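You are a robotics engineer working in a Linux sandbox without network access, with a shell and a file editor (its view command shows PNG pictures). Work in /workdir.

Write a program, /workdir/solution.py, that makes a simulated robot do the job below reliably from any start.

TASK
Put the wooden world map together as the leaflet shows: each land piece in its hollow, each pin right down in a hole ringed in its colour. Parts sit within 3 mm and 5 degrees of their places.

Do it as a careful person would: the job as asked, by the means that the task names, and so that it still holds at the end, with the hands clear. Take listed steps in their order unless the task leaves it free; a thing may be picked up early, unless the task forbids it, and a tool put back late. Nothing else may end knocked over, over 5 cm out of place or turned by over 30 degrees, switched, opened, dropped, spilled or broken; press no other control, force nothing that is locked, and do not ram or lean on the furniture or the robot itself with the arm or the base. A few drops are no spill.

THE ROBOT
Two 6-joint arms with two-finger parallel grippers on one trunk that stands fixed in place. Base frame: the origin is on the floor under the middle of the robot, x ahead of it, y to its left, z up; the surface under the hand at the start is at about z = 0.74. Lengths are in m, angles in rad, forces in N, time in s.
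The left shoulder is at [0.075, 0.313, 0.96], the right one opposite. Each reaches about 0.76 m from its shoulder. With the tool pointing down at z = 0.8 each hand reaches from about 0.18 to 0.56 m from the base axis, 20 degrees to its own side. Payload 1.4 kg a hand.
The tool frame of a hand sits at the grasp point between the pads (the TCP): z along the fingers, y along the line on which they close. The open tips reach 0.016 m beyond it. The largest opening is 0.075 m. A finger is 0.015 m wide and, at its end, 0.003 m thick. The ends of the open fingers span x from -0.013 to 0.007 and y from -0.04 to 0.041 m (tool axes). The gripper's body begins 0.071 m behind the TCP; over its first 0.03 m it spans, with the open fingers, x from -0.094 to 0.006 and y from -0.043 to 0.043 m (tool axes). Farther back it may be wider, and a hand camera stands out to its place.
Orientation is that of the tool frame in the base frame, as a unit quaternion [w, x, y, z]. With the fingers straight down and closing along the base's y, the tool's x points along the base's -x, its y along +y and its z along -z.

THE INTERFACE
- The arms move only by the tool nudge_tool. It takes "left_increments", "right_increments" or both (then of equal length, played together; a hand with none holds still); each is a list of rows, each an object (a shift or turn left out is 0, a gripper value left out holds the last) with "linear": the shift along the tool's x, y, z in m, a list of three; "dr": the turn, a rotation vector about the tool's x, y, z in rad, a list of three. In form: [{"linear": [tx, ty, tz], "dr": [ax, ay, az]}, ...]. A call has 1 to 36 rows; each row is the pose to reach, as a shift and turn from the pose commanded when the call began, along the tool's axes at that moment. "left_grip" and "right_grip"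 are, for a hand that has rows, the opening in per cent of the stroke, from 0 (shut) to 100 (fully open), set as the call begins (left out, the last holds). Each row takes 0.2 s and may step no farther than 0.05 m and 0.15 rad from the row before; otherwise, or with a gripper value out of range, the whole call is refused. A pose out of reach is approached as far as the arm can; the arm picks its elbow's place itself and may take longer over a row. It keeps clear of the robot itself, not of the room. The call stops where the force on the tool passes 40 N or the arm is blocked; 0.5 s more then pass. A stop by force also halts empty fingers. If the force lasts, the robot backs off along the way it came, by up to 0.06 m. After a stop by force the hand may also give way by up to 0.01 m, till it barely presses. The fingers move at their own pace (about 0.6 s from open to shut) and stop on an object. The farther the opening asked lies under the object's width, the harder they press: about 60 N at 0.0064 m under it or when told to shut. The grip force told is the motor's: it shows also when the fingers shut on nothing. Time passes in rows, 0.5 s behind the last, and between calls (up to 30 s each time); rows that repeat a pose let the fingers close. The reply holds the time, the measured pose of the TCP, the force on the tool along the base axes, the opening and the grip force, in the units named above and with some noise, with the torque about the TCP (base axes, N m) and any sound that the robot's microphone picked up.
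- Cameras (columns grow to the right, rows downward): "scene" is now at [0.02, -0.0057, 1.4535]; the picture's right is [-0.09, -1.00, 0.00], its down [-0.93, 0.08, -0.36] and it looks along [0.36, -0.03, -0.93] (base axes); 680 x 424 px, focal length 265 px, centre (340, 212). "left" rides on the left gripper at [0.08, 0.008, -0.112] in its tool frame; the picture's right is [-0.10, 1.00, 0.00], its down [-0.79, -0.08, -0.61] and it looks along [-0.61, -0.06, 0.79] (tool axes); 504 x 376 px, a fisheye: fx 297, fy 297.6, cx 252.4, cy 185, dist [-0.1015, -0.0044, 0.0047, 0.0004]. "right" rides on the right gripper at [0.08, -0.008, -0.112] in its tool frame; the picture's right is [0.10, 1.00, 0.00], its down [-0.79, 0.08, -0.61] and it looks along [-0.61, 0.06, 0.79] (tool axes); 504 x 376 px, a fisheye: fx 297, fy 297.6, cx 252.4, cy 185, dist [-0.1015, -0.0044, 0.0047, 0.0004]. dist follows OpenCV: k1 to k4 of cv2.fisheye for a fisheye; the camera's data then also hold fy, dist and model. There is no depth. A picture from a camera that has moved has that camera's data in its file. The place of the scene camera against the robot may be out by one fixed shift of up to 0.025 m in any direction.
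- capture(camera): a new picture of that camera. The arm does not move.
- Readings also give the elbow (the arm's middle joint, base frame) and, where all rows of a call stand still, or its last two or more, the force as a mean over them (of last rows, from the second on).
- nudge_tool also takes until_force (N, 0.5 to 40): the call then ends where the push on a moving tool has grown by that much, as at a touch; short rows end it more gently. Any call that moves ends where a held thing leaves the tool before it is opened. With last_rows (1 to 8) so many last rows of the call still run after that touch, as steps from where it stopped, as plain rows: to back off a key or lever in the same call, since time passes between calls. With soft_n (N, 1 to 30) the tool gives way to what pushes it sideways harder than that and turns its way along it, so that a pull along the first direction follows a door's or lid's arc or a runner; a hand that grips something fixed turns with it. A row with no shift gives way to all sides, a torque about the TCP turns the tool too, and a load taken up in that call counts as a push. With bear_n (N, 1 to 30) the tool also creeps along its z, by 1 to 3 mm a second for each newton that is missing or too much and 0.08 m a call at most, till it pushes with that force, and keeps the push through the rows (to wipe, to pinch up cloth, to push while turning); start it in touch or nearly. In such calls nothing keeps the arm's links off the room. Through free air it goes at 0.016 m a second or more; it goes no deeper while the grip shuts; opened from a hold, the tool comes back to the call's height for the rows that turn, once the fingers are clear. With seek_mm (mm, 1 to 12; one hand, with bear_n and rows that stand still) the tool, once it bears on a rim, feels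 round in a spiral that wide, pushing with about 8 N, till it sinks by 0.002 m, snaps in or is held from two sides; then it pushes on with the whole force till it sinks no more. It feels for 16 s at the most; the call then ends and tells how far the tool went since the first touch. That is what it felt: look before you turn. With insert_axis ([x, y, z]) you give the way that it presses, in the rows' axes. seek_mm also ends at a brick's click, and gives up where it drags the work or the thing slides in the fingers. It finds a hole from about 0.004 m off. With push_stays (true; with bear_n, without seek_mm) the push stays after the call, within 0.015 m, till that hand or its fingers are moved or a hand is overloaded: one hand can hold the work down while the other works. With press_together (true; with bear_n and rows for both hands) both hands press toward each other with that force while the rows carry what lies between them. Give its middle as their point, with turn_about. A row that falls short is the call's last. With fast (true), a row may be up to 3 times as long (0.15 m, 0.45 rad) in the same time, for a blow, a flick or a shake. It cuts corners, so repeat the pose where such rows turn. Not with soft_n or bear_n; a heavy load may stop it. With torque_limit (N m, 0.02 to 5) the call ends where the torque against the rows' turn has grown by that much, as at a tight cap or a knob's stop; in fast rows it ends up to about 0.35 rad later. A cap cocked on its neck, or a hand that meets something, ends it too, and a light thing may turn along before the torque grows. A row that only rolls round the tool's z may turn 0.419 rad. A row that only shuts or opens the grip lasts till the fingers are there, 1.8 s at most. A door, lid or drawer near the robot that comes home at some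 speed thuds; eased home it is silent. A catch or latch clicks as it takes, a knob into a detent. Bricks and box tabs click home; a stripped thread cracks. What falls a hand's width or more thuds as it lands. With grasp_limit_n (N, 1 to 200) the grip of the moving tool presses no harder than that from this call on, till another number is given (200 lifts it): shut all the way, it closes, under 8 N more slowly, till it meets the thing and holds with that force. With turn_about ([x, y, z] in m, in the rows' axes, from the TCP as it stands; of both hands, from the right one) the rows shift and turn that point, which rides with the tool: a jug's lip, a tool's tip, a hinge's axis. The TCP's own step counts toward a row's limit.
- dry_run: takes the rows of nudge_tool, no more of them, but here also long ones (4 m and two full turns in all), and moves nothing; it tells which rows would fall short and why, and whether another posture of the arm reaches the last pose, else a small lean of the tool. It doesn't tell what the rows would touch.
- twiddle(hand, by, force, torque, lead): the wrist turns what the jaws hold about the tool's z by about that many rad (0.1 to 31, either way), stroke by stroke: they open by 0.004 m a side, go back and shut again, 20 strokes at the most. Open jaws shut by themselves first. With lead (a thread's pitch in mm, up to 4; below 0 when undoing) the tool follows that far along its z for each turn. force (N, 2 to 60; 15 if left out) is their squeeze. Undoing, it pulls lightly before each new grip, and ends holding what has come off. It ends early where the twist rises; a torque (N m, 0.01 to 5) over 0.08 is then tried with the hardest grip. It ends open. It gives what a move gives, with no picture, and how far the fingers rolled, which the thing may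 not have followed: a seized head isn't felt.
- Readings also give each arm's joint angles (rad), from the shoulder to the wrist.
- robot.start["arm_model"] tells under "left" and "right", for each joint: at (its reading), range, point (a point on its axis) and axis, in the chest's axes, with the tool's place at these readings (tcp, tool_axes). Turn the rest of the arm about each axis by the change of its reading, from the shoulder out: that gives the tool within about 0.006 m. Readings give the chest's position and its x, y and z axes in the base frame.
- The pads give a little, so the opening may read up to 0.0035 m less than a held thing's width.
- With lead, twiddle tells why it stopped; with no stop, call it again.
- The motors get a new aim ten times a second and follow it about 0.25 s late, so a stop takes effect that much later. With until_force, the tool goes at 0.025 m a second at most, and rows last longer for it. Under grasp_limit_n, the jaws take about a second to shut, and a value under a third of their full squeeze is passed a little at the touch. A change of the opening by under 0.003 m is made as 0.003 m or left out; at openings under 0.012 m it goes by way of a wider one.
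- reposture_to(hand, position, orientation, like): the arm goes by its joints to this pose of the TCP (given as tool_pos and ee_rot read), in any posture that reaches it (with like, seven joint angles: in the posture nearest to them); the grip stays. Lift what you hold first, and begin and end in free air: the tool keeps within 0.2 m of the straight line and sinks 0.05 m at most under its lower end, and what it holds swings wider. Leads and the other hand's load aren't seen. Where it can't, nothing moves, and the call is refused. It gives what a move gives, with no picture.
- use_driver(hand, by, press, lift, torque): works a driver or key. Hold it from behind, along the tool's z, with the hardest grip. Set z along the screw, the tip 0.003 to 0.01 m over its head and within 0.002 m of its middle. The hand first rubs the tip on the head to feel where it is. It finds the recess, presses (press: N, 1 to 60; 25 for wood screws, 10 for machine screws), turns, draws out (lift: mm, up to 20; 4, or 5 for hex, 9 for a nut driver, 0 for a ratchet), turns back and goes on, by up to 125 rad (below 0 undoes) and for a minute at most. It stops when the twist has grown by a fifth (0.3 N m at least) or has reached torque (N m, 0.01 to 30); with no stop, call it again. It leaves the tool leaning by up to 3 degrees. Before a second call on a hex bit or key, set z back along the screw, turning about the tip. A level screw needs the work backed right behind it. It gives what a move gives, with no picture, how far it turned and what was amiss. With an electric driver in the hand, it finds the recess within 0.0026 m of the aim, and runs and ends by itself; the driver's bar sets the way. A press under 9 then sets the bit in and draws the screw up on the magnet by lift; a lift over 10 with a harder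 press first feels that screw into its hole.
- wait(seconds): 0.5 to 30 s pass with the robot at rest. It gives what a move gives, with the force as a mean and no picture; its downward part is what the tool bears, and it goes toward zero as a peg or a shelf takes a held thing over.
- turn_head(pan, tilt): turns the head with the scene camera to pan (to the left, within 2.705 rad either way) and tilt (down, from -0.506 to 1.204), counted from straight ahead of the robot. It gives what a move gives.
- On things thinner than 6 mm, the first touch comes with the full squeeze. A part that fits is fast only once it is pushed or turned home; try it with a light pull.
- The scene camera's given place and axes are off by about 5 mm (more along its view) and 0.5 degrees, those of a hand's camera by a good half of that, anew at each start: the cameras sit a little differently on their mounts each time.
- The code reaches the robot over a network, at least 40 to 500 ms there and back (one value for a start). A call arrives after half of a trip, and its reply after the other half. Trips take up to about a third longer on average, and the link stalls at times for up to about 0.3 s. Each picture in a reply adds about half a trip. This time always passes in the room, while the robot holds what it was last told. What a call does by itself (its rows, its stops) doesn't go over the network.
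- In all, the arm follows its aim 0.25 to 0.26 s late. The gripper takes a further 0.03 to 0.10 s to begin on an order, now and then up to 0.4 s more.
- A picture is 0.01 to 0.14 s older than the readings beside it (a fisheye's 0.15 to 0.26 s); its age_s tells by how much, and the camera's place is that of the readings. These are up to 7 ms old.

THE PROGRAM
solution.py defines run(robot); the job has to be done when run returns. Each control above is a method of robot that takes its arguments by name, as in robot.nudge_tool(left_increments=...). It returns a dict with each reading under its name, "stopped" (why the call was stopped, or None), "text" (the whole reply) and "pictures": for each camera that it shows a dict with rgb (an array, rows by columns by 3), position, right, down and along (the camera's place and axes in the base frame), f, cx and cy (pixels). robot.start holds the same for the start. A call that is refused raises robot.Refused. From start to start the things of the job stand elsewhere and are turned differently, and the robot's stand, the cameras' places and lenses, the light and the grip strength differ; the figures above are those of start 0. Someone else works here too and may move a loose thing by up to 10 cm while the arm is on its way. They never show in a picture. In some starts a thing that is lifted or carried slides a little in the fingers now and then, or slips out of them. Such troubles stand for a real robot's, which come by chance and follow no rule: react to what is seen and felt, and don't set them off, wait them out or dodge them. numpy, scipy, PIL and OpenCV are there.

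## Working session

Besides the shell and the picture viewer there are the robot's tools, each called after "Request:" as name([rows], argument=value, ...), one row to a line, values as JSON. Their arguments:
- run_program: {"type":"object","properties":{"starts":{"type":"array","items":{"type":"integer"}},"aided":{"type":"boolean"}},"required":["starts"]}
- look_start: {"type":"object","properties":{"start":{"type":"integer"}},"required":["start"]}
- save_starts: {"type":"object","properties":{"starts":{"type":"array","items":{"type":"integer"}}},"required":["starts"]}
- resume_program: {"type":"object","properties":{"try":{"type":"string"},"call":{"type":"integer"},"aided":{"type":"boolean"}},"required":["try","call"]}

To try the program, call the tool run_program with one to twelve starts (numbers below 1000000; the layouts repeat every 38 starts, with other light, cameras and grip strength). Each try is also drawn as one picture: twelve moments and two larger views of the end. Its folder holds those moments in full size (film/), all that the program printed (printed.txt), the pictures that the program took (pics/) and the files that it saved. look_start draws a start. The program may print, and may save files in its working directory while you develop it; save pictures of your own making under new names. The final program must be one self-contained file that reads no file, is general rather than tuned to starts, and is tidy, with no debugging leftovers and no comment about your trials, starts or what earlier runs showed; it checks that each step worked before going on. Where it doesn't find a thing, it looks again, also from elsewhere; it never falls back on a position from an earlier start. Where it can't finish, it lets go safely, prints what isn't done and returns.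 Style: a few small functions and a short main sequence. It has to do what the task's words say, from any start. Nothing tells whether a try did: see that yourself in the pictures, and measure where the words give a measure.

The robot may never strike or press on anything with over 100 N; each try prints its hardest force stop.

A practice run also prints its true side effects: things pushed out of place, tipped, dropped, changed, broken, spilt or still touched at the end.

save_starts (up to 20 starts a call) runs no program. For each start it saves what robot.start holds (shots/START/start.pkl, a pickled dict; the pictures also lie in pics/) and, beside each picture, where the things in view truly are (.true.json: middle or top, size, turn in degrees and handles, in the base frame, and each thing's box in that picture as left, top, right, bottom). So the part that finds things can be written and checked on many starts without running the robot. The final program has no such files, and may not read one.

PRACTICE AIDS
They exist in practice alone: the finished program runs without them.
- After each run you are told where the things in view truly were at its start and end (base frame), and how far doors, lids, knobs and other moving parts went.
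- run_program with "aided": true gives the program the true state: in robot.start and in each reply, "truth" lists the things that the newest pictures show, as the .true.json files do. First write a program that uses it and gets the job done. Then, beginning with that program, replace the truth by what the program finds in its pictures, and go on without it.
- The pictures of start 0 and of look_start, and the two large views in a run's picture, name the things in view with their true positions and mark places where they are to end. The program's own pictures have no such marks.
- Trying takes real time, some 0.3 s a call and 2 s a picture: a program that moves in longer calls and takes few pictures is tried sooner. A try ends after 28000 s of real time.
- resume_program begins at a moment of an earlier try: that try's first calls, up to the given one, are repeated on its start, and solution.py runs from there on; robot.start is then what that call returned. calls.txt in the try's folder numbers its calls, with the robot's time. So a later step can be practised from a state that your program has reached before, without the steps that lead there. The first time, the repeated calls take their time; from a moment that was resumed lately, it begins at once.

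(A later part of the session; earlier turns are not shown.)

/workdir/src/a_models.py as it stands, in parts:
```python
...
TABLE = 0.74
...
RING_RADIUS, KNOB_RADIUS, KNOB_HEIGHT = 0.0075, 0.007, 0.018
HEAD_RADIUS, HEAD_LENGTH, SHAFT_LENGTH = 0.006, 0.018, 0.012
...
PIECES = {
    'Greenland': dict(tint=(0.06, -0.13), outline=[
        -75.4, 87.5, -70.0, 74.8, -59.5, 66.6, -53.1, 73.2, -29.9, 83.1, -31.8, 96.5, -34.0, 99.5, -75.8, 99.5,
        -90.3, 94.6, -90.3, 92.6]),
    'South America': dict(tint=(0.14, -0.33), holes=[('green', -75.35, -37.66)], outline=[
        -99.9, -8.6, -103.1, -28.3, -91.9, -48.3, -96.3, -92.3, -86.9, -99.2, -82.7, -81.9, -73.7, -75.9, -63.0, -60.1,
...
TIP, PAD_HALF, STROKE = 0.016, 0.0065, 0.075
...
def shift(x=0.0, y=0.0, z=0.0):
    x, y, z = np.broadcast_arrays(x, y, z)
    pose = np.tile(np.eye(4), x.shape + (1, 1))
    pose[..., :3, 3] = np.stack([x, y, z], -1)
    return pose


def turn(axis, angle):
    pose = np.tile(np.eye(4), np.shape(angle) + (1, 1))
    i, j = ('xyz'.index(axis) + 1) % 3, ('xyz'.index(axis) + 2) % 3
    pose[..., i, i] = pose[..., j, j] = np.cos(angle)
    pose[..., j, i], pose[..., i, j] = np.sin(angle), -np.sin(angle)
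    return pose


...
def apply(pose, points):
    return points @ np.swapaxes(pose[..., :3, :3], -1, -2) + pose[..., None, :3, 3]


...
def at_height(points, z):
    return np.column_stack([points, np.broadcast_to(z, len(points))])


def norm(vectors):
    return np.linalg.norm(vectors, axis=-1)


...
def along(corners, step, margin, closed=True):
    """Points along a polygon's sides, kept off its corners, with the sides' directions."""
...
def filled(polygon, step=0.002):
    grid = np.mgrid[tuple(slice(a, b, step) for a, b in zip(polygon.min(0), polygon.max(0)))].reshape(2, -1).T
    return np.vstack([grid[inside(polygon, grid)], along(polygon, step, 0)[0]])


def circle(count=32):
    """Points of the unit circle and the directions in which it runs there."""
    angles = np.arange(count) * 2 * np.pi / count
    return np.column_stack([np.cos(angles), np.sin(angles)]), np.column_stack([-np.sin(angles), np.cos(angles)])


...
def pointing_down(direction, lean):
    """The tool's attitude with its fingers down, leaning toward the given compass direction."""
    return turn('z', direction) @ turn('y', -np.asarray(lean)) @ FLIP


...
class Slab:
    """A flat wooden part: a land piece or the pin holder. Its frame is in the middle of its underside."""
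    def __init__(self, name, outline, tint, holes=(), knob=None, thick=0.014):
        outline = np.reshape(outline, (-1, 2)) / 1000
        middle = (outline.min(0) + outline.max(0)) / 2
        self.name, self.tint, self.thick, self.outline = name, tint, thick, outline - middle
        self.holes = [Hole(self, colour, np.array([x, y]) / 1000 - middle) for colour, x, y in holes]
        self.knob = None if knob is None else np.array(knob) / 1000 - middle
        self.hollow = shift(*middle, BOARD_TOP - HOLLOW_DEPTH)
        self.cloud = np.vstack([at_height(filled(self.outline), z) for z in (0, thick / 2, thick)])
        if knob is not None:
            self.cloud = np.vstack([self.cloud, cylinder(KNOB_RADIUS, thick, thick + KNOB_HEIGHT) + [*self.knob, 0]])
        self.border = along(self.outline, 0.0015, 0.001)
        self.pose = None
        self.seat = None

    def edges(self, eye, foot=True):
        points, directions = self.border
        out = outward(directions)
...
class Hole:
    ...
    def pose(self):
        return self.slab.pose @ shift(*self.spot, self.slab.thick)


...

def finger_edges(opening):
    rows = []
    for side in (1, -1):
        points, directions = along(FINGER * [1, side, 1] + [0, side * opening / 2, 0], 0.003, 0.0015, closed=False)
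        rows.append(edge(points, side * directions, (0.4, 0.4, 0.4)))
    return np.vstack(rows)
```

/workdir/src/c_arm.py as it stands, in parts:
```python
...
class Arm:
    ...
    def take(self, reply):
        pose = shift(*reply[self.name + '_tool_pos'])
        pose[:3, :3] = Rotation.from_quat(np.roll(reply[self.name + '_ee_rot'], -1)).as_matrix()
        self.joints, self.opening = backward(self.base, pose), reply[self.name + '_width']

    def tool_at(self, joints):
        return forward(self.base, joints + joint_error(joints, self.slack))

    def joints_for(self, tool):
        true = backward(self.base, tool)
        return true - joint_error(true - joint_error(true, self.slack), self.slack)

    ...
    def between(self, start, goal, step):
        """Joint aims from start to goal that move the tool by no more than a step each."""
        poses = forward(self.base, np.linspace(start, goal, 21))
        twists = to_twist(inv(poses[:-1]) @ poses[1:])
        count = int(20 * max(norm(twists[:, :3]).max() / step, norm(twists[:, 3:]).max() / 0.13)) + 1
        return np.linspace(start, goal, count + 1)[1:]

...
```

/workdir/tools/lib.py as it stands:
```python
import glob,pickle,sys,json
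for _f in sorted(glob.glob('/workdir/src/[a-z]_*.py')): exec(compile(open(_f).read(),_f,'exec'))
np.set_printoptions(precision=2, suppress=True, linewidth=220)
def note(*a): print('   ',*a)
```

```bash
cd /workdir && sed -n '/^def run/,$p' runs/007_start17/solution.py; cat runs/007_start17/printed.txt | cut -c1-200 | head -150
```

```text
def run(robot):
    b=Bot(robot)
    T={t['name']:np.array(t['centre']) for t in robot.start['truth']}
    b.move('left',[0.25,0.5,0.95],down(0.7))
    B=T['map board']+[0,0,0.01]; h='right'
    c=B+[0,-0.04,0]; R=down(az(h,c),0.0); p=c+[0,0,0.06]
    b.move(h,p,R,hold=2); b.call('capture',camera=h)
    a0=ik(h,p,R)
    for j in range(6):
        print('joint',j)
        for k,d in enumerate((4,8,12,16,20,30,26,22,18,14,10,6,2,-2,-6,-10,-20,-10,0)):
            a=a0.copy(); a[j]+=d/1000*(1 if j<3 else 1.5)
            o=b.play(h,[fk(h,a)])
            print('  ',d*(1 if j<3 else 1.5),np.round((b.q(h)-a0)*1000),np.round((b.pose(h)[0]-p)*1000,1),o[h+'_ft_force'],o['time_s'])
            if k in (2,5,8,11,14,16,18): b.call('capture',camera=h)
    for k in range(3):
        o=b.call('wait',seconds=2); print('wait',np.round((b.q(h)-a0)*1000),np.round((b.pose(h)[0]-p)*1000,1))
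    rng=np.random.default_rng(0)
    for k in range(12):
        a=a0+rng.normal(0,0.02,6)
        b.play(h,[fk(h,a)]*2); e0=(b.pose(h)[0]-fk(h,a)[0])*1000; q0=(b.q(h)-a)*1000
        amp=np.array([.010,.016,.016,.02,.02,.02])*np.array([1,1,-1,1,1,1]); n=6 if k<6 else 10; rep=1 if k%2 else 2
        P=[fk(h,a+amp*(-1)**i*(1-i/n)) for i in range(n+1) for _ in range(rep)]
        b.play(h,P); print('dither',n,rep,e0.round(1),q0.round(),'->',np.round((b.pose(h)[0]-fk(h,a)[0])*1000,1),np.round((b.q(h)-a)*1000))
        b.call('capture',camera=h)
    b.save()
left t 2.2 err mm [0.1 0.  0.1] dq mrad [-2.  1. -3.  3.  2. -0.] None F [-1.7, -2.2, -1.2]
right t 4.9 err mm [1.  0.5 2. ] dq mrad [-1. -3. -4.  4. -0.  2.] None F [-1.1, 0.1, 0.5]
joint 0
   4 [ 3. -3. -4.  4. -0.  0.] [0.6 1.5 2.1] [0.0, -0.6, 0.4] 6.6
   8 [ 5. -5. -4.  2. -2.  0.] [0.4 1.7 2.1] [1.5, 1.2, 0.8] 7.8
   12 [10. -2. -3.  4. -0. -2.] [-1.9  2.6  1.1] [-0.8, -1.6, -0.4] 8.9
   16 [15. -2. -3.  0. -2.  2.] [-2.2  3.6  1. ] [-1.1, 0.0, 0.5] 10.6
   20 [19. -2. -1.  0. -2.  0.] [-3.4  4.8  0.4] [0.0, -1.0, 0.6] 11.7
   30 [27. -2. -1. -1. -2.  0.] [-4.9  7.3  0.7] [1.2, 0.4, 0.5] 12.8
   26 [27. -2. -1. -1. -0.  2.] [-4.7  6.8  0.5] [-0.9, -0.2, 0.1] 14.5
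   22 [24. -2.  1. -3. -2.  2.] [-3.9  6.2  0.1] [-1.1, 0.1, 0.5] 15.7
   18 [20. -2.  3. -5. -2.  0.] [-3.4  5.2 -0.3] [2.0, 1.9, 0.4] 16.8
   14 [19. -2.  3. -5. -2.  0.] [-3.4  4.4 -0.2] [0.2, 0.8, 0.4] 18.5
   10 [13. -2.  3. -5. -2. -2.] [-2.5  3.3 -0.2] [0.4, -0.4, 0.1] 19.6
   6 [10. -2.  3. -5. -2.  0.] [-2.   2.4 -0.3] [-0.1, 0.2, 0.6] 20.7
   2 [ 5. -2.  3. -3. -2. -2.] [-1.   1.1 -0.1] [-1.5, -0.8, -0.2] 22.4
   -2 [ 1. -2.  3. -3. -2.  0.] [-0.4  0.  -0.1] [-1.6, -0.4, 1.0] 23.6
   -6 [-4. -2.  3. -3. -2. -2.] [ 0.8 -1.  -0.1] [0.2, -0.2, -0.5] 24.7
   -10 [-8. -2.  3. -3. -2.  0.] [ 1.9 -2.2 -0.1] [-0.5, 0.0, -0.5] 26.4
   -20 [-16.  -2.   3.  -3.  -2.   2.] [ 3.3 -4.5  0. ] [-0.1, -0.8, 0.4] 27.5
   -10 [-9. -2.  3. -3. -2. -2.] [ 2.  -2.9 -0.1] [-2.3, -1.9, 0.4] 29.3
   0 [-1. -2.  3. -3. -2. -2.] [ 0.6 -0.4 -0.2] [-0.7, -0.2, 0.3] 30.4
joint 1
   4 [-1.  5. -4.  6. -2. -3.] [-0.4 -0.6 -0.7] [-2.5, -2.0, -0.1] 32.1
   8 [-1.  5. -3.  0. -2. -3.] [ 0.2 -0.1 -1.3] [0.7, 0.5, 1.6] 33.3
   12 [-2.  5.  3. -3. -2. -2.] [-0.3 -2.1 -2.3] [-2.5, -1.9, 0.1] 34.4
   16 [-1. 14. -3.  6. -2. -2.] [-1.9 -2.  -3.6] [-1.3, -0.1, 0.8] 36.1
   20 [-1. 14. -1.  0. -2. -3.] [-1.6 -1.5 -4.1] [0.3, 0.0, 0.9] 37.2
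   30 [-1. 26. -1.  0. -0. -2.] [-3.4 -2.5 -8.3] [-2.2, -1.7, 0.7] 38.3
   26 [-1. 26. -3.  4. -2. -2.] [-3.3 -2.5 -7.8] [-1.7, -0.8, 0.4] 40.0
   22 [-1. 28. -4.  6. -0. -2.] [-2.9 -2.4 -7.1] [0.1, -0.4, -0.3] 41.1
   18 [-1. 25. -1. -5. -2. -2.] [-1.7 -1.6 -7.6] [0.6, 0.3, 0.0] 42.2
   14 [-1. 23. -1.  0. -2. -2.] [-2.7 -2.4 -6.8] [0.5, -0.8, -0.5] 44.0
   10 [-1. 18. -4.  4. -2. -2.] [-0.9 -1.4 -4.5] [0.3, 0.8, 0.9] 45.1
   6 [-1. 18. -6.  4. -2. -2.] [-0.8 -1.5 -4.4] [-0.5, 0.0, -0.4] 46.2
   2 [-1. 12. -4.  2. -2. -3.] [-0.2 -0.4 -2.7] [0.0, 0.0, -0.8] 47.9
   -2 [-1.  5. -3. -1. -2. -3.] [ 0.6  0.2 -1.3] [3.5, 1.7, -1.5] 49.0
   -6 [-1.  5. -3.  2. -2. -3.] [ 0.1 -0.3 -1.1] [0.6, 0.3, -0.4] 50.1
   -10 [-1. -2. -3.  0. -2. -2.] [ 0.9 -0.1  1.1] [0.4, 0.6, -0.5] 51.8
   -20 [-1. -9. -6.  4. -2. -2.] [2.1 0.9 3.7] [-0.6, 0.0, -0.8] 53.0
   -10 [-1. -7. -3. -1. -2.  2.] [2.1 0.5 2.5] [-0.7, 0.4, -0.2] 54.7
   0 [ 1. -0. -4.  2. -2.  0.] [0.9 0.3 1.2] [0.7, 0.1, 0.6] 55.8
joint 2
   4 [-1. -0. -1. -1. -2.  2.] [ 0.7 -0.3  0.3] [-0.7, 0.3, -0.1] 57.5
   8 [-1.  2.  1.  6. -2.  2.] [-1.6 -1.9 -0.6] [-0.7, 0.0, 0.4] 58.6
   12 [-1.  2.  6.  4. -2.  2.] [-2.2 -2.5 -1.4] [1.7, -0.4, 0.1] 59.7
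   16 [-1.  2. 17. -3. -2.  2.] [-4.6 -4.  -3.5] [1.2, 1.2, 0.8] 61.4
   20 [-1.  2. 18. -3. -2.  2.] [-5.  -4.4 -3.8] [-0.4, 1.3, 0.2] 62.5
   30 [ 1.  4. 25.  0. -2.  0.] [-8.2 -6.2 -5.2] [0.4, 0.9, -1.0] 63.6
   26 [-1.  4. 20.  6. -2.  2.] [-7.5 -5.8 -4.1] [0.4, -0.7, -0.5] 65.4
   22 [ 1.  5. 15.  7. -2.  0.] [-7.  -4.7 -3.7] [-1.2, -1.7, -0.3] 66.5
   18 [-2.  4. 15.  2. -0.  0.] [-5.1 -4.7 -3.6] [-2.9, -2.2, -0.4] 67.6
   14 [-1.  5.  6.  6. -0.  0.] [-3.7 -3.  -2.2] [-0.3, -0.8, -0.2] 69.3
   10 [-1.  4.  6.  4. -2.  0.] [-2.7 -3.1 -2.1] [-2.4, -2.2, 0.7] 70.4
   6 [-1.  4.  3.  6. -2.  0.] [-2.1 -2.3 -0.9] [0.2, 0.3, -0.1] 71.5
   2 [-1.  2.  4. -3. -2.  0.] [-0.6 -1.  -1.3] [2.8, 1.9, -1.0] 73.2
   -2 [-1.  2. -3.  0. -2.  0.] [ 0.8 -0.4 -0.2] [-0.3, -0.4, -1.3] 74.3
   -6 [  1.   4. -11.   4.  -2.   0.] [2.2 1.7 1.2] [-0.4, -0.3, -0.2] 75.5
   -10 [  1.   5. -18.   7.  -2.   0.] [3.4 2.6 1.7] [-1.2, -2.5, 0.8] 77.2
   -20 [ -1.   5. -18.  -3.  -2.   0.] [6.1 3.5 1.6] [-0.9, -0.8, 0.4] 78.3
   -10 [  1.   4. -15.   0.   2.   0.] [3.4 3.2 1.7] [2.6, 1.7, -0.2] 80.0
   0 [-2.  4. -1.  0. -0.  0.] [ 0.  -1.  -1.2] [-2.7, -1.2, 0.1] 81.1
joint 3
   6.0 [-1.  4. -3.  4. -0.  0.] [-0.6 -0.5 -0.6] [0.7, 0.6, 0.3] 82.8
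   12.0 [ 3.  4. -1. 11. -3.  0.] [-2.1 -1.6 -0.4] [-0.9, -0.5, -0.7] 84.0
   18.0 [-1.  4. -4. 20.  2.  0.] [-3.2 -2.4  0.4] [-2.1, -0.7, -0.2] 85.1
   24.0 [ 3.  4. -3. 20. -0.  0.] [-3.9 -2.   0.3] [1.7, 1.7, 0.3] 86.9
   30.0 [ 1.  5. -8. 32. -0.  0.] [-5.1 -3.4  1.2] [2.5, 1.1, -0.5] 88.0
   45.0 [ 1.  5. -6. 44. -0. -2.] [-7.4 -4.9  1.7] [0.9, 0.7, 0.5] 89.2
   39.0 [ 1.  5. -8. 46. -0. -2.] [-7.5 -5.2  1.9] [-1.3, -1.1, -0.1] 90.9
   33.0 [-1.  4. -4. 34. -0. -2.] [-5.8 -4.4  1.2] [0.1, 0.0, 0.5] 92.0
   27.0 [  1.   5. -10.  35.  -0.  -2.] [-4.6 -3.1  1.5] [-2.6, -2.6, 0.4] 93.1
   21.0 [ 3.  4. -4. 27. -2. -2.] [-4.6 -2.7  1. ] [-2.1, -1.0, 0.4] 94.8
   15.0 [ 1. -0.  3. 11. -2. -2.] [-3.2 -2.1 -0.1] [0.8, 0.8, -0.2] 95.9
   9.0 [  1.   5. -10.  16.  -2.  -2.] [-1.3 -1.   1. ] [-2.1, -1.5, 0.2] 97.0
   3.0 [ -1.   5. -10.  11.  -2.  -2.] [ 0.1 -0.6  0.7] [-2.9, -3.1, -0.4] 98.7
   -3.0 [ 1.  4. -1. -5. -2. -2.] [ 0.9  0.6 -1. ] [0.2, 1.3, -0.8] 99.8
   -9.0 [ 1.  4. -3. -5. -2. -2.] [ 1.1  0.6 -1. ] [-1.7, 0.1, 0.0] 100.9
   -15.0 [  1.   4.  -3. -15.  -2.  -2.] [ 3.2  2.  -1.4] [-0.4, 0.7, -0.2] 102.7
   -30.0 [  1.   4.  -3. -29.  -2.  -3.] [ 5.8  4.6 -1.8] [-2.5, -1.2, -0.7] 103.8
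   -15.0 [  3.   4.  -3. -14.  -2.  -3.] [ 2.9  2.8 -1.1] [1.6, 0.8, -1.0] 105.5
   0.0 [ 3.  2. -3. -1. -2. -3.] [ 0.   1.  -0.3] [0.8, 1.5, -0.2] 106.6
joint 4
   6.0 [-1.  4. -4.  4.  2. -2.] [-0.1  0.  -0.3] [-2.4, -1.8, 0.0] 108.3
   12.0 [ 1.  4. -3. -1.  5. -2.] [-0.6  1.5 -0.7] [-0.1, 0.2, 0.7] 109.4
   18.0 [ 3.  4. -3.  2. 16. -2.] [-2.1  2.6 -0.5] [-0.5, -1.2, -0.5] 110.5
   24.0 [ 3.  4. -3.  0. 16. -2.] [-1.9  2.7 -0.6] [-1.3, -1.3, 0.5] 112.2
   30.0 [ 1.  4. -3.  0. 25. -2.] [-2.7  3.7 -0.5] [-1.0, -0.3, -0.3] 113.3
   45.0 [ 3.  4. -3.  0. 39. -3.] [-4.3  6.  -0.6] [0.1, 0.1, -0.4] 114.5
   39.0 [ 1.  4. -3.  0. 37. -2.] [-3.8  5.6 -0.3] [-0.2, 0.3, 0.0] 116.2
   33.0 [-1.  4. -3.  0. 39.  0.] [-3.3  4.8 -0.3] [0.1, 0.1, 0.5] 117.3
   27.0 [ 1.  4. -3.  0. 28. -2.] [-2.5  4.1 -0.5] [0.0, 0.2, 0.4] 118.4
   21.0 [-1.  4. -3.  0. 28.  0.] [-2.   3.5 -0.5] [0.3, -0.2, -1.0] 120.1
   15.0 [ 1.  4. -3.  0. 18. -2.] [-1.6  2.7 -0.4] [0.5, 0.6, 0.4] 121.2
   9.0 [ 3.  4. -3.  0.  9. -2.] [-0.9  1.9 -0.5] [-0.9, 0.0, 0.0] 122.3
   3.0 [ 1.  4. -3.  0.  9. -2.] [-0.6  1.4 -0.5] [-0.9, -0.2, 0.3] 124.0
   -3.0 [-1.  4. -3.  0. -0. -2.] [ 0.3  0.  -0.6] [-0.2, 0.5, -0.3] 125.2
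   -9.0 [  3.   4.  -4.   0. -10.  -3.] [ 0.4 -0.1 -0.6] [0.2, 0.2, -0.5] 126.3
   -15.0 [-1.  4. -3.  0. -9. -2.] [ 1.2 -1.1 -0.6] [0.7, 0.6, 0.0] 128.0
   -30.0 [  1.   4.  -3.   0. -24.  -2.] [ 2.8 -3.1 -0.5] [0.5, 0.0, 0.1] 129.1
   -15.0 [  1.   4.   3.  -5. -19.  -3.] [ 1.5 -2.2 -1.3] [1.2, 0.1, 0.4] 130.8
   0.0 [ 3.  4. -3.  0. -3. -2.] [ 0.1  0.6 -0.2] [1.6, 1.1, -0.4] 131.9
joint 5
   6.0 [ 3.  4. -4.  0. -5.  5.] [ 0.7  0.  -0.2] [0.0, 0.4, -0.3] 133.6
   12.0 [ 3.  4. -4.  0. -5.  5.] [ 0.6  0.  -0.2] [0.0, 0.2, -1.0] 134.7
   18.0 [ 3.  4. -4.  0. -5. 10.] [ 0.7 -0.1 -0.2] [-0.2, -0.8, 0.2] 135.8
   24.0 [ 3.  4. -4.  0. -5. 14.] [ 0.8 -0.2 -0.2] [0.0, -0.3, 0.6] 137.6
   30.0 [ 3.  4. -4.  0. -5. 19.] [ 0.9 -0.3 -0.2] [0.6, 0.1, -0.2] 138.7
   45.0 [ 1.  2. -4.  0. -5. 42.] [ 1.6 -1.5 -0.1] [0.6, 0.7, -0.7] 139.8
   39.0 [ 1.  4. -4.  0. -5. 40.] [ 1.5 -1.7 -0.2] [0.6, 0.8, -0.7] 141.5
   33.0 [ 3.  4. -4.  0. -5. 33.] [ 1.1 -1.1 -0.2] [0.9, 0.6, 0.0] 142.6
   27.0 [ 1.  4. -4.  0. -5. 28.] [ 1.1 -1.3 -0.2] [0.1, 0.9, -0.3] 143.7
   21.0 [ 3.  4. -4.  0. -5. 19.] [ 0.8 -0.4 -0.4] [0.2, 0.3, -0.5] 145.4
   15.0 [ 1.  4. -4.  0. -5. 16.] [ 1.  -0.7 -0.4] [-0.2, -1.1, 0.3] 146.5
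   9.0 [ 3.  4. -4.  0. -5. 12.] [ 0.5  0.  -0.4] [0.5, 0.1, 0.0] 147.6
   3.0 [ 3.  4. -4.  0. -5.  5.] [ 0.5  0.  -0.4] [-0.2, 0.3, 0.2] 149.3
   -3.0 [ 3.  4. -4.  0. -5. -2.] [ 0.4  0.3 -0.3] [0.3, -0.7, -0.2] 150.4
   -9.0 [ 3.  4. -4.  0. -5. -9.] [ 0.1  0.7 -0.3] [0.4, -0.3, 0.3] 151.6
   -15.0 [  1.   2.  -4.   0.  -5. -14.] [ 0.8  0.5 -0.1] [2.4, 1.9, -1.1] 153.3
   -30.0 [  3.   4.  -4.   0.  -5. -31.] [-0.3  1.3 -0.3] [0.9, 0.4, -0.5] 154.4
   -15.0 [  5.   2.  -3.   0.  -5. -23.] [-0.4  1.5 -0.2] [1.7, 0.8, -0.4] 156.2
   0.0 [ 3.  4. -3.  0. -5. -7.] [ 0.   0.6 -0.5] [0.1, 0.0, -1.0] 157.3
wait [ 3.  4. -3.  0. -5. -7.] [ 0.   0.5 -0.5]
wait [ 3.  4. -3.  0. -5. -7.] [ 0.   0.5 -0.5]
wait [ 3.  4. -3.  0. -5. -7.] [ 0.   0.5 -0.5]
dither 6 2 [-1.   0.2 -1.7] [ 2.  6.  1. -2.  1. -5.] -> [ 0.4 -0.5 -1.6] [-2.  6. -1. -2.  1. -0.]
dither 6 1 [ 1.2 -0.6  0.3] [-3. -0. -2.  1. -2.  1.] -> [-0.7 -0.5 -0.6] [-2.  2.  2. -1.  0. -3.]
dither 6 2 [-1.4 -0.9 -3.9] [ 2.  8.  7. -7. -3.  1.] -> [-0.6 -0.1 -1. ] [ 2.  2.  0.  1. -1. -3.]
dither 6 1 [1.6 2.3 1.3] [ 1. -0. -8.  1.  1. -5.] -> [-0.4 -0.  -0.8] [ 1.  5. -3.  3. -1. -2.]
dither 6 2 [-0.1 -1.  -1.7] [-2.  3.  0. -2. -3.  1.] -> [ 0.4  0.2 -1.4] [ 0.  5. -2. -2. -0. -2.]
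dither 6 1 [ 1.   0.7 -1.3] [ 2.  9. -7.  2. -0. -0.] -> [ 0.5  0.2 -0.9] [-0.  4. -0. -4. -2. -2.]
dither 10 2 [ 1.   0.  -0.4] [-3.  2. -2. -3.  3.  1.] -> [ 0.  -0.3 -0.3] [-0.  4. -2.  2. -1. -0.]
dither 10 1 [-0.3 -0.4 -0.3] [ 2.  2. -1.  1. -3. -4.] -> [ 0.4  0.3 -1.3] [-0.  7. -4.  1.  1.  1.]
dither 10 2 [1.3 0.6 1.5] [-3. -2. -4.  3.  2.  3.] -> [ 0.  -0.  -1.4] [ 1.  4. -3. -2. -2. -1.]
dither 10 1 [-2.   0.2 -3.1] [ 3. 13. -2.  2.  1.  1.] -> [-0.3  0.2 -0.8] [ 2.  4. -2.  0. -1.  1.]
dither 10 2 [ 0.5 -0.2 -1.3] [ -1.  11. -10.   7.  -2.  -4.] -> [ 0.7  0.9 -1.3] [ 0.  4. -2. -4. -2. -2.]
dither 10 1 [-0.6 -0.1  0. ] [-1. -6. 10. -8.  1. -5.] -> [-0.6 -0.2 -0.8] [-0.  4. -2.  2.  1.  2.]
```

```bash
cd /workdir && python - <<'E'
import re
s=open('src/a_models.py').read()
s=s.replace('''        self.pose = None
        self.seat = None

    def edges(self, eye, foot=True):
        points, directions = self.border''','''        self.pose = None
        self.seat = None

    def edges(self, eye, foot=True):
        points, directions = self.border''')
s=s.replace('''def finger_edges(opening):''','''class Leaflet:
    """The standing leaflet as an obstacle, with room to spare. Its frame is at its foot, with x toward its back."""

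    def __init__(self):
        ground = filled(np.array([[-0.012, -0.225], [0.2, -0.225], [0.2, 0.225], [-0.012, 0.225]]))
        self.cloud, self.pose = at_height(ground, np.minimum(2.1 * (ground[:, 0] + 0.015), 0.28)), None


def finger_edges(opening):''')
open('src/a_models.py','w').write(s)
E
cat > src/d_plan.py <<'E'

# ---------------------------------------------------------------- planning

MAP_CELL, MAP_CORNER, MAP_SHAPE = 0.002, np.array([-0.4, -1.1]), (750, 1100)
HOVER = 0.055
LEANS = (0.0, 0.15, 0.3, 0.45, 0.6, 0.75, 0.87, -0.2)


def hand_cloud(opening):
    """Points on the hand in the tool frame, each with the gap that it should keep."""
    plate = along(np.array([[0.007, -0.071], [0.007, TIP], [-PAD_HALF, TIP - 0.001], [-0.088, -0.071]]), 0.007, 0, False)[0]
    plate = np.vstack([plate, [[0.007, TIP], [-PAD_HALF, TIP - 0.001]]])
    thickness = np.interp(-plate[:, 1], [-TIP, 0.011, 0.06], [0.003, 0.0075, 0.028])
    parts = [np.column_stack([plate[:, 0], side * (opening / 2 + out * thickness), plate[:, 1]])
             for side in (1, -1) for out in (0, 1)]
    parts.append(np.mgrid[-0.09:0.011:0.025, -0.06:0.061:0.03, -0.1:-0.07:0.028].reshape(3, -1).T)
    parts.append(np.mgrid[0.068:0.1:0.015, -0.022:0.023:0.022, -0.13:-0.097:0.016].reshape(3, -1).T)
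    parts += [at_height(0.04 * circle(8)[0] - [0.044, 0], z) for z in (-0.13, -0.18, -0.24)]
    points = np.vstack(parts)
    return points, 0.035 * np.maximum(norm(points[:, ::2] - [0, TIP]) - 0.01, 0)


def height_map(things):
    heights = np.full(MAP_SHAPE, TABLE, np.float32)
    for thing in things:
        points = apply(thing.pose, thing.cloud)
        np.maximum.at(heights, map_cells(points), points[:, 2])
    base_plate = map_cells(np.array([[-0.1, -0.425], [0.165, 0.425]]))
    heights[slice(*base_plate[0]), slice(*base_plate[1])] = 0.9
    return cv2.dilate(heights, np.ones((3, 3)))


def map_cells(points):
    cells = np.clip(((points[..., :2] - MAP_CORNER) / MAP_CELL + 0.5).astype(int), 0, np.array(MAP_SHAPE) - 1)
    return cells[..., 0], cells[..., 1]


def clearance(heights, tools, cloud):
    points = apply(tools, cloud[0])
    return (points[..., 2] - cloud[1] - heights[map_cells(points)]).min(-1)


def posture_cost(arm, tools):
    """Small for easy postures, infinite for those that the arm can't take."""
    joints = arm.joints_for(tools)
    room = np.minimum(joints - JOINT_LOW, JOINT_HIGH - joints)
    cost = 0.1 * abs(joints[..., 5]) + 0.2 * abs(joints[..., 4]) + 2 * np.maximum(0.25 - room, 0).sum(-1)
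    return np.where(room.min(-1) > 0.03, cost, np.inf)


def hold_from_above(point, direction, lean, bite):
    """The tool's pose with its pads centred on a point of a part's top and reaching down past it by the bite."""
    attitude = pointing_down(direction, lean)
    pad = filled(np.array([[PAD_HALF, TIP], [-PAD_HALF, TIP], [-0.025, -0.004], [PAD_HALF, -0.004]]), 0.001)
    pad = apply(attitude, np.insert(pad, 1, 0, axis=1))
    top = pad[:, 2].min() + bite
    return shift(*(point - [*pad[pad[:, 2] < top, :2].mean(0), top])) @ attitude


def pinches(outline):
    """For each direction, where the outline has two facing sides to take it by: place, direction, width and cost."""
    border, middle = along(outline, 0.0005, 0)[0], filled(outline).mean(0)
    for direction in np.radians(np.arange(0, 360, 6)):
        axes = turn('z', direction)[:2, :2]
        x, y = ((border - middle) @ axes).T
        found = []
        for offset in np.arange(-0.012, 0.0121, 0.002):
            strips = [y[abs(x - offset - s) < 0.003] for s in (-0.0055, 0, 0.0055)]
            if all(len(strip) for strip in strips):
                high, low = np.array([[strip.max(), strip.min()] for strip in strips]).T
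                slopes = np.array([high[2] - high[0], low[2] - low[0]]) / 0.011
                cost = 1.2 * abs(slopes).max() + 0.6 * abs(slopes[0] - slopes[1]) + 20 * abs(offset)
                found.append((cost, high.max() - low.min(), offset, (high.max() + low.min()) / 2))
        cost, width, *place = min([entry for entry in found if entry[1] < 0.062], default=(np.inf, 0))
        if cost < 1.3:
            yield middle + axes @ place, direction, width, cost


def ways_to_hold(part):
    """The tool's poses in the part's frame, the widths between the pads, and what speaks against each."""
    if isinstance(part, Pin):
        top = np.array([0, 0, HEAD_LENGTH])
        holds = [(hold_from_above(top, 0, lean, 0.011), 2 * abs(lean)) for lean in LEANS if lean < 0.7]
        for lean in np.radians([-90, -75, -60, -50, -45, -40, 40, 45, 50, 75, 90]):
            bite = (0.0046 - PAD_HALF * np.cos(lean)) / abs(np.sin(lean))
            holds.append((shift(z=0.0085) @ pointing_down(0, lean) @ shift(z=bite - TIP), 1 + 1.2 * np.cos(lean)))
        holds = [(pose, 2 * HEAD_RADIUS, cost) for pose, cost in holds]
    elif part.knob is not None:
        top = np.array([*part.knob, part.thick + KNOB_HEIGHT])
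        upright = [(hold_from_above(top, 0, lean, 0.013), lean) for lean in LEANS]
        holds = [(shift(*part.knob) @ turn('z', direction) @ shift(*-part.knob) @ pose, 2 * KNOB_RADIUS, 2 * abs(lean))
                 for direction in np.radians(np.arange(0, 360, 10)) for pose, lean in upright]
    else:
        upright = [(hold_from_above(np.array([0, 0, part.thick]), 0, lean, 0.0075), lean) for lean in LEANS]
        holds = [(shift(*place) @ turn('z', direction) @ pose, width, cost + 2 * abs(lean))
                 for place, direction, width, cost in pinches(part.outline) for pose, lean in upright]
    return [np.array(column) for column in zip(*holds)]


def alike_poses(part, pose):
    """The poses that are as good as the given one: a pin may be turned about its axis."""
    if not isinstance(part, Pin):
        return pose[None]
    if pose[2, 2] > 0.7:
        return pose @ turn('z', np.radians(np.arange(0, 360, 10)))
    return pose @ turn('z', np.arctan2(pose[2, 1], pose[2, 0]) + np.array([0, np.pi]))


def open_width(width):
    return np.minimum(width + 0.013, STROKE)


def grasp_costs(arm, heights, part, pose, holds):
    """For each hold, the cheapest tool pose at a place that is in reach and clear, and its cost."""
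    tools = alike_poses(part, pose) @ holds[0][:, None]
    costs = np.maximum(posture_cost(arm, tools), posture_cost(arm, shift(z=HOVER) @ tools))
    openings = np.ceil(open_width(holds[1]) / 0.002) * 0.002
    for opening in np.unique(openings):
        chosen = np.isfinite(costs) & (openings == opening)[:, None]
        gaps = clearance(heights, tools[chosen], hand_cloud(opening))
        costs[chosen] += np.where(gaps > 0, 0, np.inf)
    best = np.arange(len(costs)), costs.argmin(1)
    return tools[best], costs[best]


def first_leg(arms, heights, part, goal, stops):
    """Plans the part's way to its goal, if need be by way of stops where it is put down and taken anew.

    Gives the arm, the tool's pose for the grasp, the width held and the index of the stop (None for the goal).
    """
    holds = part.holds
    own = np.tile(holds[2], len(arms))

    def costs_at(pose):
        return [np.concatenate(x) for x in zip(*(grasp_costs(arm, heights, part, pose, holds) for arm in arms))]

    tools, start = costs_at(part.pose)
    costs, onward = costs_at(goal)[1][None], np.zeros(1)
    if (start + own + costs).min() > 1.8 and np.isfinite(start).any():
        costs = np.array([costs[0], *(costs_at(stop)[1] for stop in stops())])
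        onward = np.append(0, np.full(len(costs) - 1, np.inf))
        for _ in range(3):
            onward[1:] = (costs[1:] + own + 1.2 + (costs + onward[:, None]).min(0)).min(1)
    total = start + own + costs + onward[:, None]
    if not np.isfinite(total).any():
        return None
    stop, k = np.unravel_index(total.argmin(), total.shape)
    note('plan', part.name, arms[k // len(holds[0])].name, 'stop', stop, 'cost %.2f' % total.min(), 'lean %.2f' % np.arccos(-tools[k][2, 2]))
    return arms[k // len(holds[0])], tools[k], holds[1][k % len(holds[0])], stop - 1 if stop else None


def free_path(arm, heights, goal, cloud, margin):
    """Joint poses that lead to the goal, raised and drawn in only as far as obstacles ask for it."""
    ends = np.array([arm.tool_at(arm.aim), goal])
    inward = arm.base[:2, 3] - ends[:, :2, 3]
    inward /= norm(inward)[:, None]
    wanted = min(margin, *clearance(heights, ends, cloud)) - 0.002
    best = -np.inf, None
    for rise, draw in sorted(itertools.product((0, 0.015, 0.03, 0.06, 0.1, 0.16), (0, 0.05, 0.1, 0.16, -0.06)),
                             key=lambda way: way[0] + 1.5 * abs(way[1])):
        lift = np.maximum(ends[:, 2, 3].min() + rise - ends[:, 2, 3], 0)
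        corners = np.clip(arm.joints_for(shift(*(draw * inward).T, lift) @ ends), JOINT_LOW, JOINT_HIGH)
        corners = [arm.aim, *corners, arm.joints_for(goal)]
        path = np.vstack([arm.between(a, b, 0.008) for a, b in zip(corners, corners[1:])])
        gap = clearance(heights, arm.tool_at(path), cloud).min()
        if gap > best[0]:
            best = gap, corners[1:]
        if gap > wanted:
            break
    return best[1] if best[0] > min(wanted, 0) else None


def viewpoints(arm, heights, targets, distances, swings, leans, margin):
    """Tool poses from which the hand's camera sees a target just ahead of the fingers, the easiest first."""
    poses = []
    for target, distance, swing, lean in itertools.product(targets, distances, swings, leans):
        attitude = pointing_down(np.arctan2(*(target[1::-1] - arm.base[1::-1, 3])) + swing, lean)
        poses.append(shift(*target) @ attitude @ shift(*(distance * np.array([0.37, 0, -0.93]) - arm.mount[:3, 3])))
    poses = np.array(poses)
    costs = posture_cost(arm, poses) + np.arccos(np.clip(-poses[:, 2, 2], -1, 1))
    costs[clearance(heights, poses, hand_cloud(STROKE)) < margin] = np.inf
    return poses[np.argsort(costs)[:np.isfinite(costs).sum()]]

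E
cat > /tmp/plan_test.py <<'E'
exec(open('/workdir/tools/lib.py').read())
import time
pieces=[Slab(n,**d) for n,d in PIECES.items()]
t=time.time()
for p in pieces: p.holds=ways_to_hold(p); print(p.name,len(p.holds[0]),time.time()-t)
im=np.full((700,1400,3),255,np.uint8)
k=0
for p in pieces:
    if p.knob is not None: continue
    o=np.array([180+k*340,350]); k+=1; f=lambda q:np.int32((q*[5000,-5000]+o))
    cv2.polylines(im,[f(p.outline)],True,(0,0,0),2)
    L=sorted(pinches(p.outline),key=lambda e:e[3])
    print(p.name,[(round(np.degrees(e[1])),round(e[3],2)) for e in L if e[1]<3.1])
    for place,d,w,c in L[::-1]:
        if c>0.7: continue
        y=np.array([-np.sin(d),np.cos(d)]); x=np.array([np.cos(d),np.sin(d)])
        for s in (1,-1): cv2.line(im,f(place+s*y*w/2-x*.0065),f(place+s*y*w/2+x*.0065),(0,int(255*(1-c/.7)),int(255*c/.7)),1)
        cv2.line(im,f(place+y*w/2),f(place-y*w/2),(0,int(255*(1-c/.7)),int(255*c/.7)),1)
cv2.imwrite('v/m.png',im)
E
python /tmp/plan_test.py
```

```text
Greenland 480 0.053434133529663086
South America 240 0.10153889656066895
North America 288 0.11779546737670898
Australia 480 0.17119836807250977
Europe 304 0.2209618091583252
Africa 288 0.23685503005981445
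Asia 288 0.25287818908691406
Greenland [(114, np.float64(0.06)), (120, np.float64(0.14)), (174, np.float64(0.19)), (0, np.float64(0.2)), (6, np.float64(0.29)), (168, np.float64(0.3)), (138, np.float64(0.34)), (108, np.float64(0.34)), (132, np.float64(0.36)), (126, np.float64(0.37)), (90, np.float64(0.4)), (12, np.float64(0.47)), (162, np.float64(0.5)), (24, np.float64(0.51)), (102, np.float64(0.52)), (18, np.float64(0.55)), (156, np.float64(0.68)), (54, np.float64(0.74)), (36, np.float64(0.76)), (30, np.float64(0.78)), (48, np.float64(0.81)), (78, np.float64(0.83)), (42, np.float64(0.89)), (72, np.float64(0.9)), (144, np.float64(0.95)), (60, np.float64(0.97)), (150, np.float64(0.99)), (84, np.float64(1.05)), (96, np.float64(1.1)), (66, np.float64(1.22))]
South America [(108, np.float64(0.17)), (72, np.float64(0.46)), (78, np.float64(0.48)), (66, np.float64(0.58)), (102, np.float64(0.62)), (96, np.float64(0.65)), (114, np.float64(0.68)), (84, np.float64(0.74)), (60, np.float64(0.78)), (90, np.float64(0.88)), (132, np.float64(1.03)), (126, np.float64(1.05)), (54, np.float64(1.06)), (120, np.float64(1.07)), (48, np.float64(1.18))]
Australia [(84, np.float64(0.06)), (78, np.float64(0.09)), (36, np.float64(0.13)), (96, np.float64(0.13)), (42, np.float64(0.14)), (102, np.float64(0.19)), (72, np.float64(0.2)), (126, np.float64(0.21)), (6, np.float64(0.22)), (90, np.float64(0.23)), (114, np.float64(0.23)), (132, np.float64(0.26)), (162, np.float64(0.28)), (0, np.float64(0.29)), (48, np.float64(0.3)), (12, np.float64(0.31)), (66, np.float64(0.33)), (108, np.float64(0.37)), (18, np.float64(0.37)), (174, np.float64(0.38)), (168, np.float64(0.39)), (60, np.float64(0.4)), (30, np.float64(0.41)), (120, np.float64(0.43)), (54, np.float64(0.44)), (24, np.float64(0.46)), (156, np.float64(0.48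)), (138, np.float64(0.7)), (150, np.float64(0.88)), (144, np.float64(0.89))]
Europe [(18, np.float64(0.12)), (12, np.float64(0.16)), (168, np.float64(0.19)), (162, np.float64(0.19)), (156, np.float64(0.25)), (24, np.float64(0.32)), (54, np.float64(0.33)), (0, np.float64(0.36)), (174, np.float64(0.38)), (48, np.float64(0.43)), (6, np.float64(0.43)), (60, np.float64(0.44)), (150, np.float64(0.45)), (30, np.float64(0.48)), (42, np.float64(0.49)), (66, np.float64(0.51)), (36, np.float64(0.58)), (144, np.float64(0.84)), (72, np.float64(1.09))]
```

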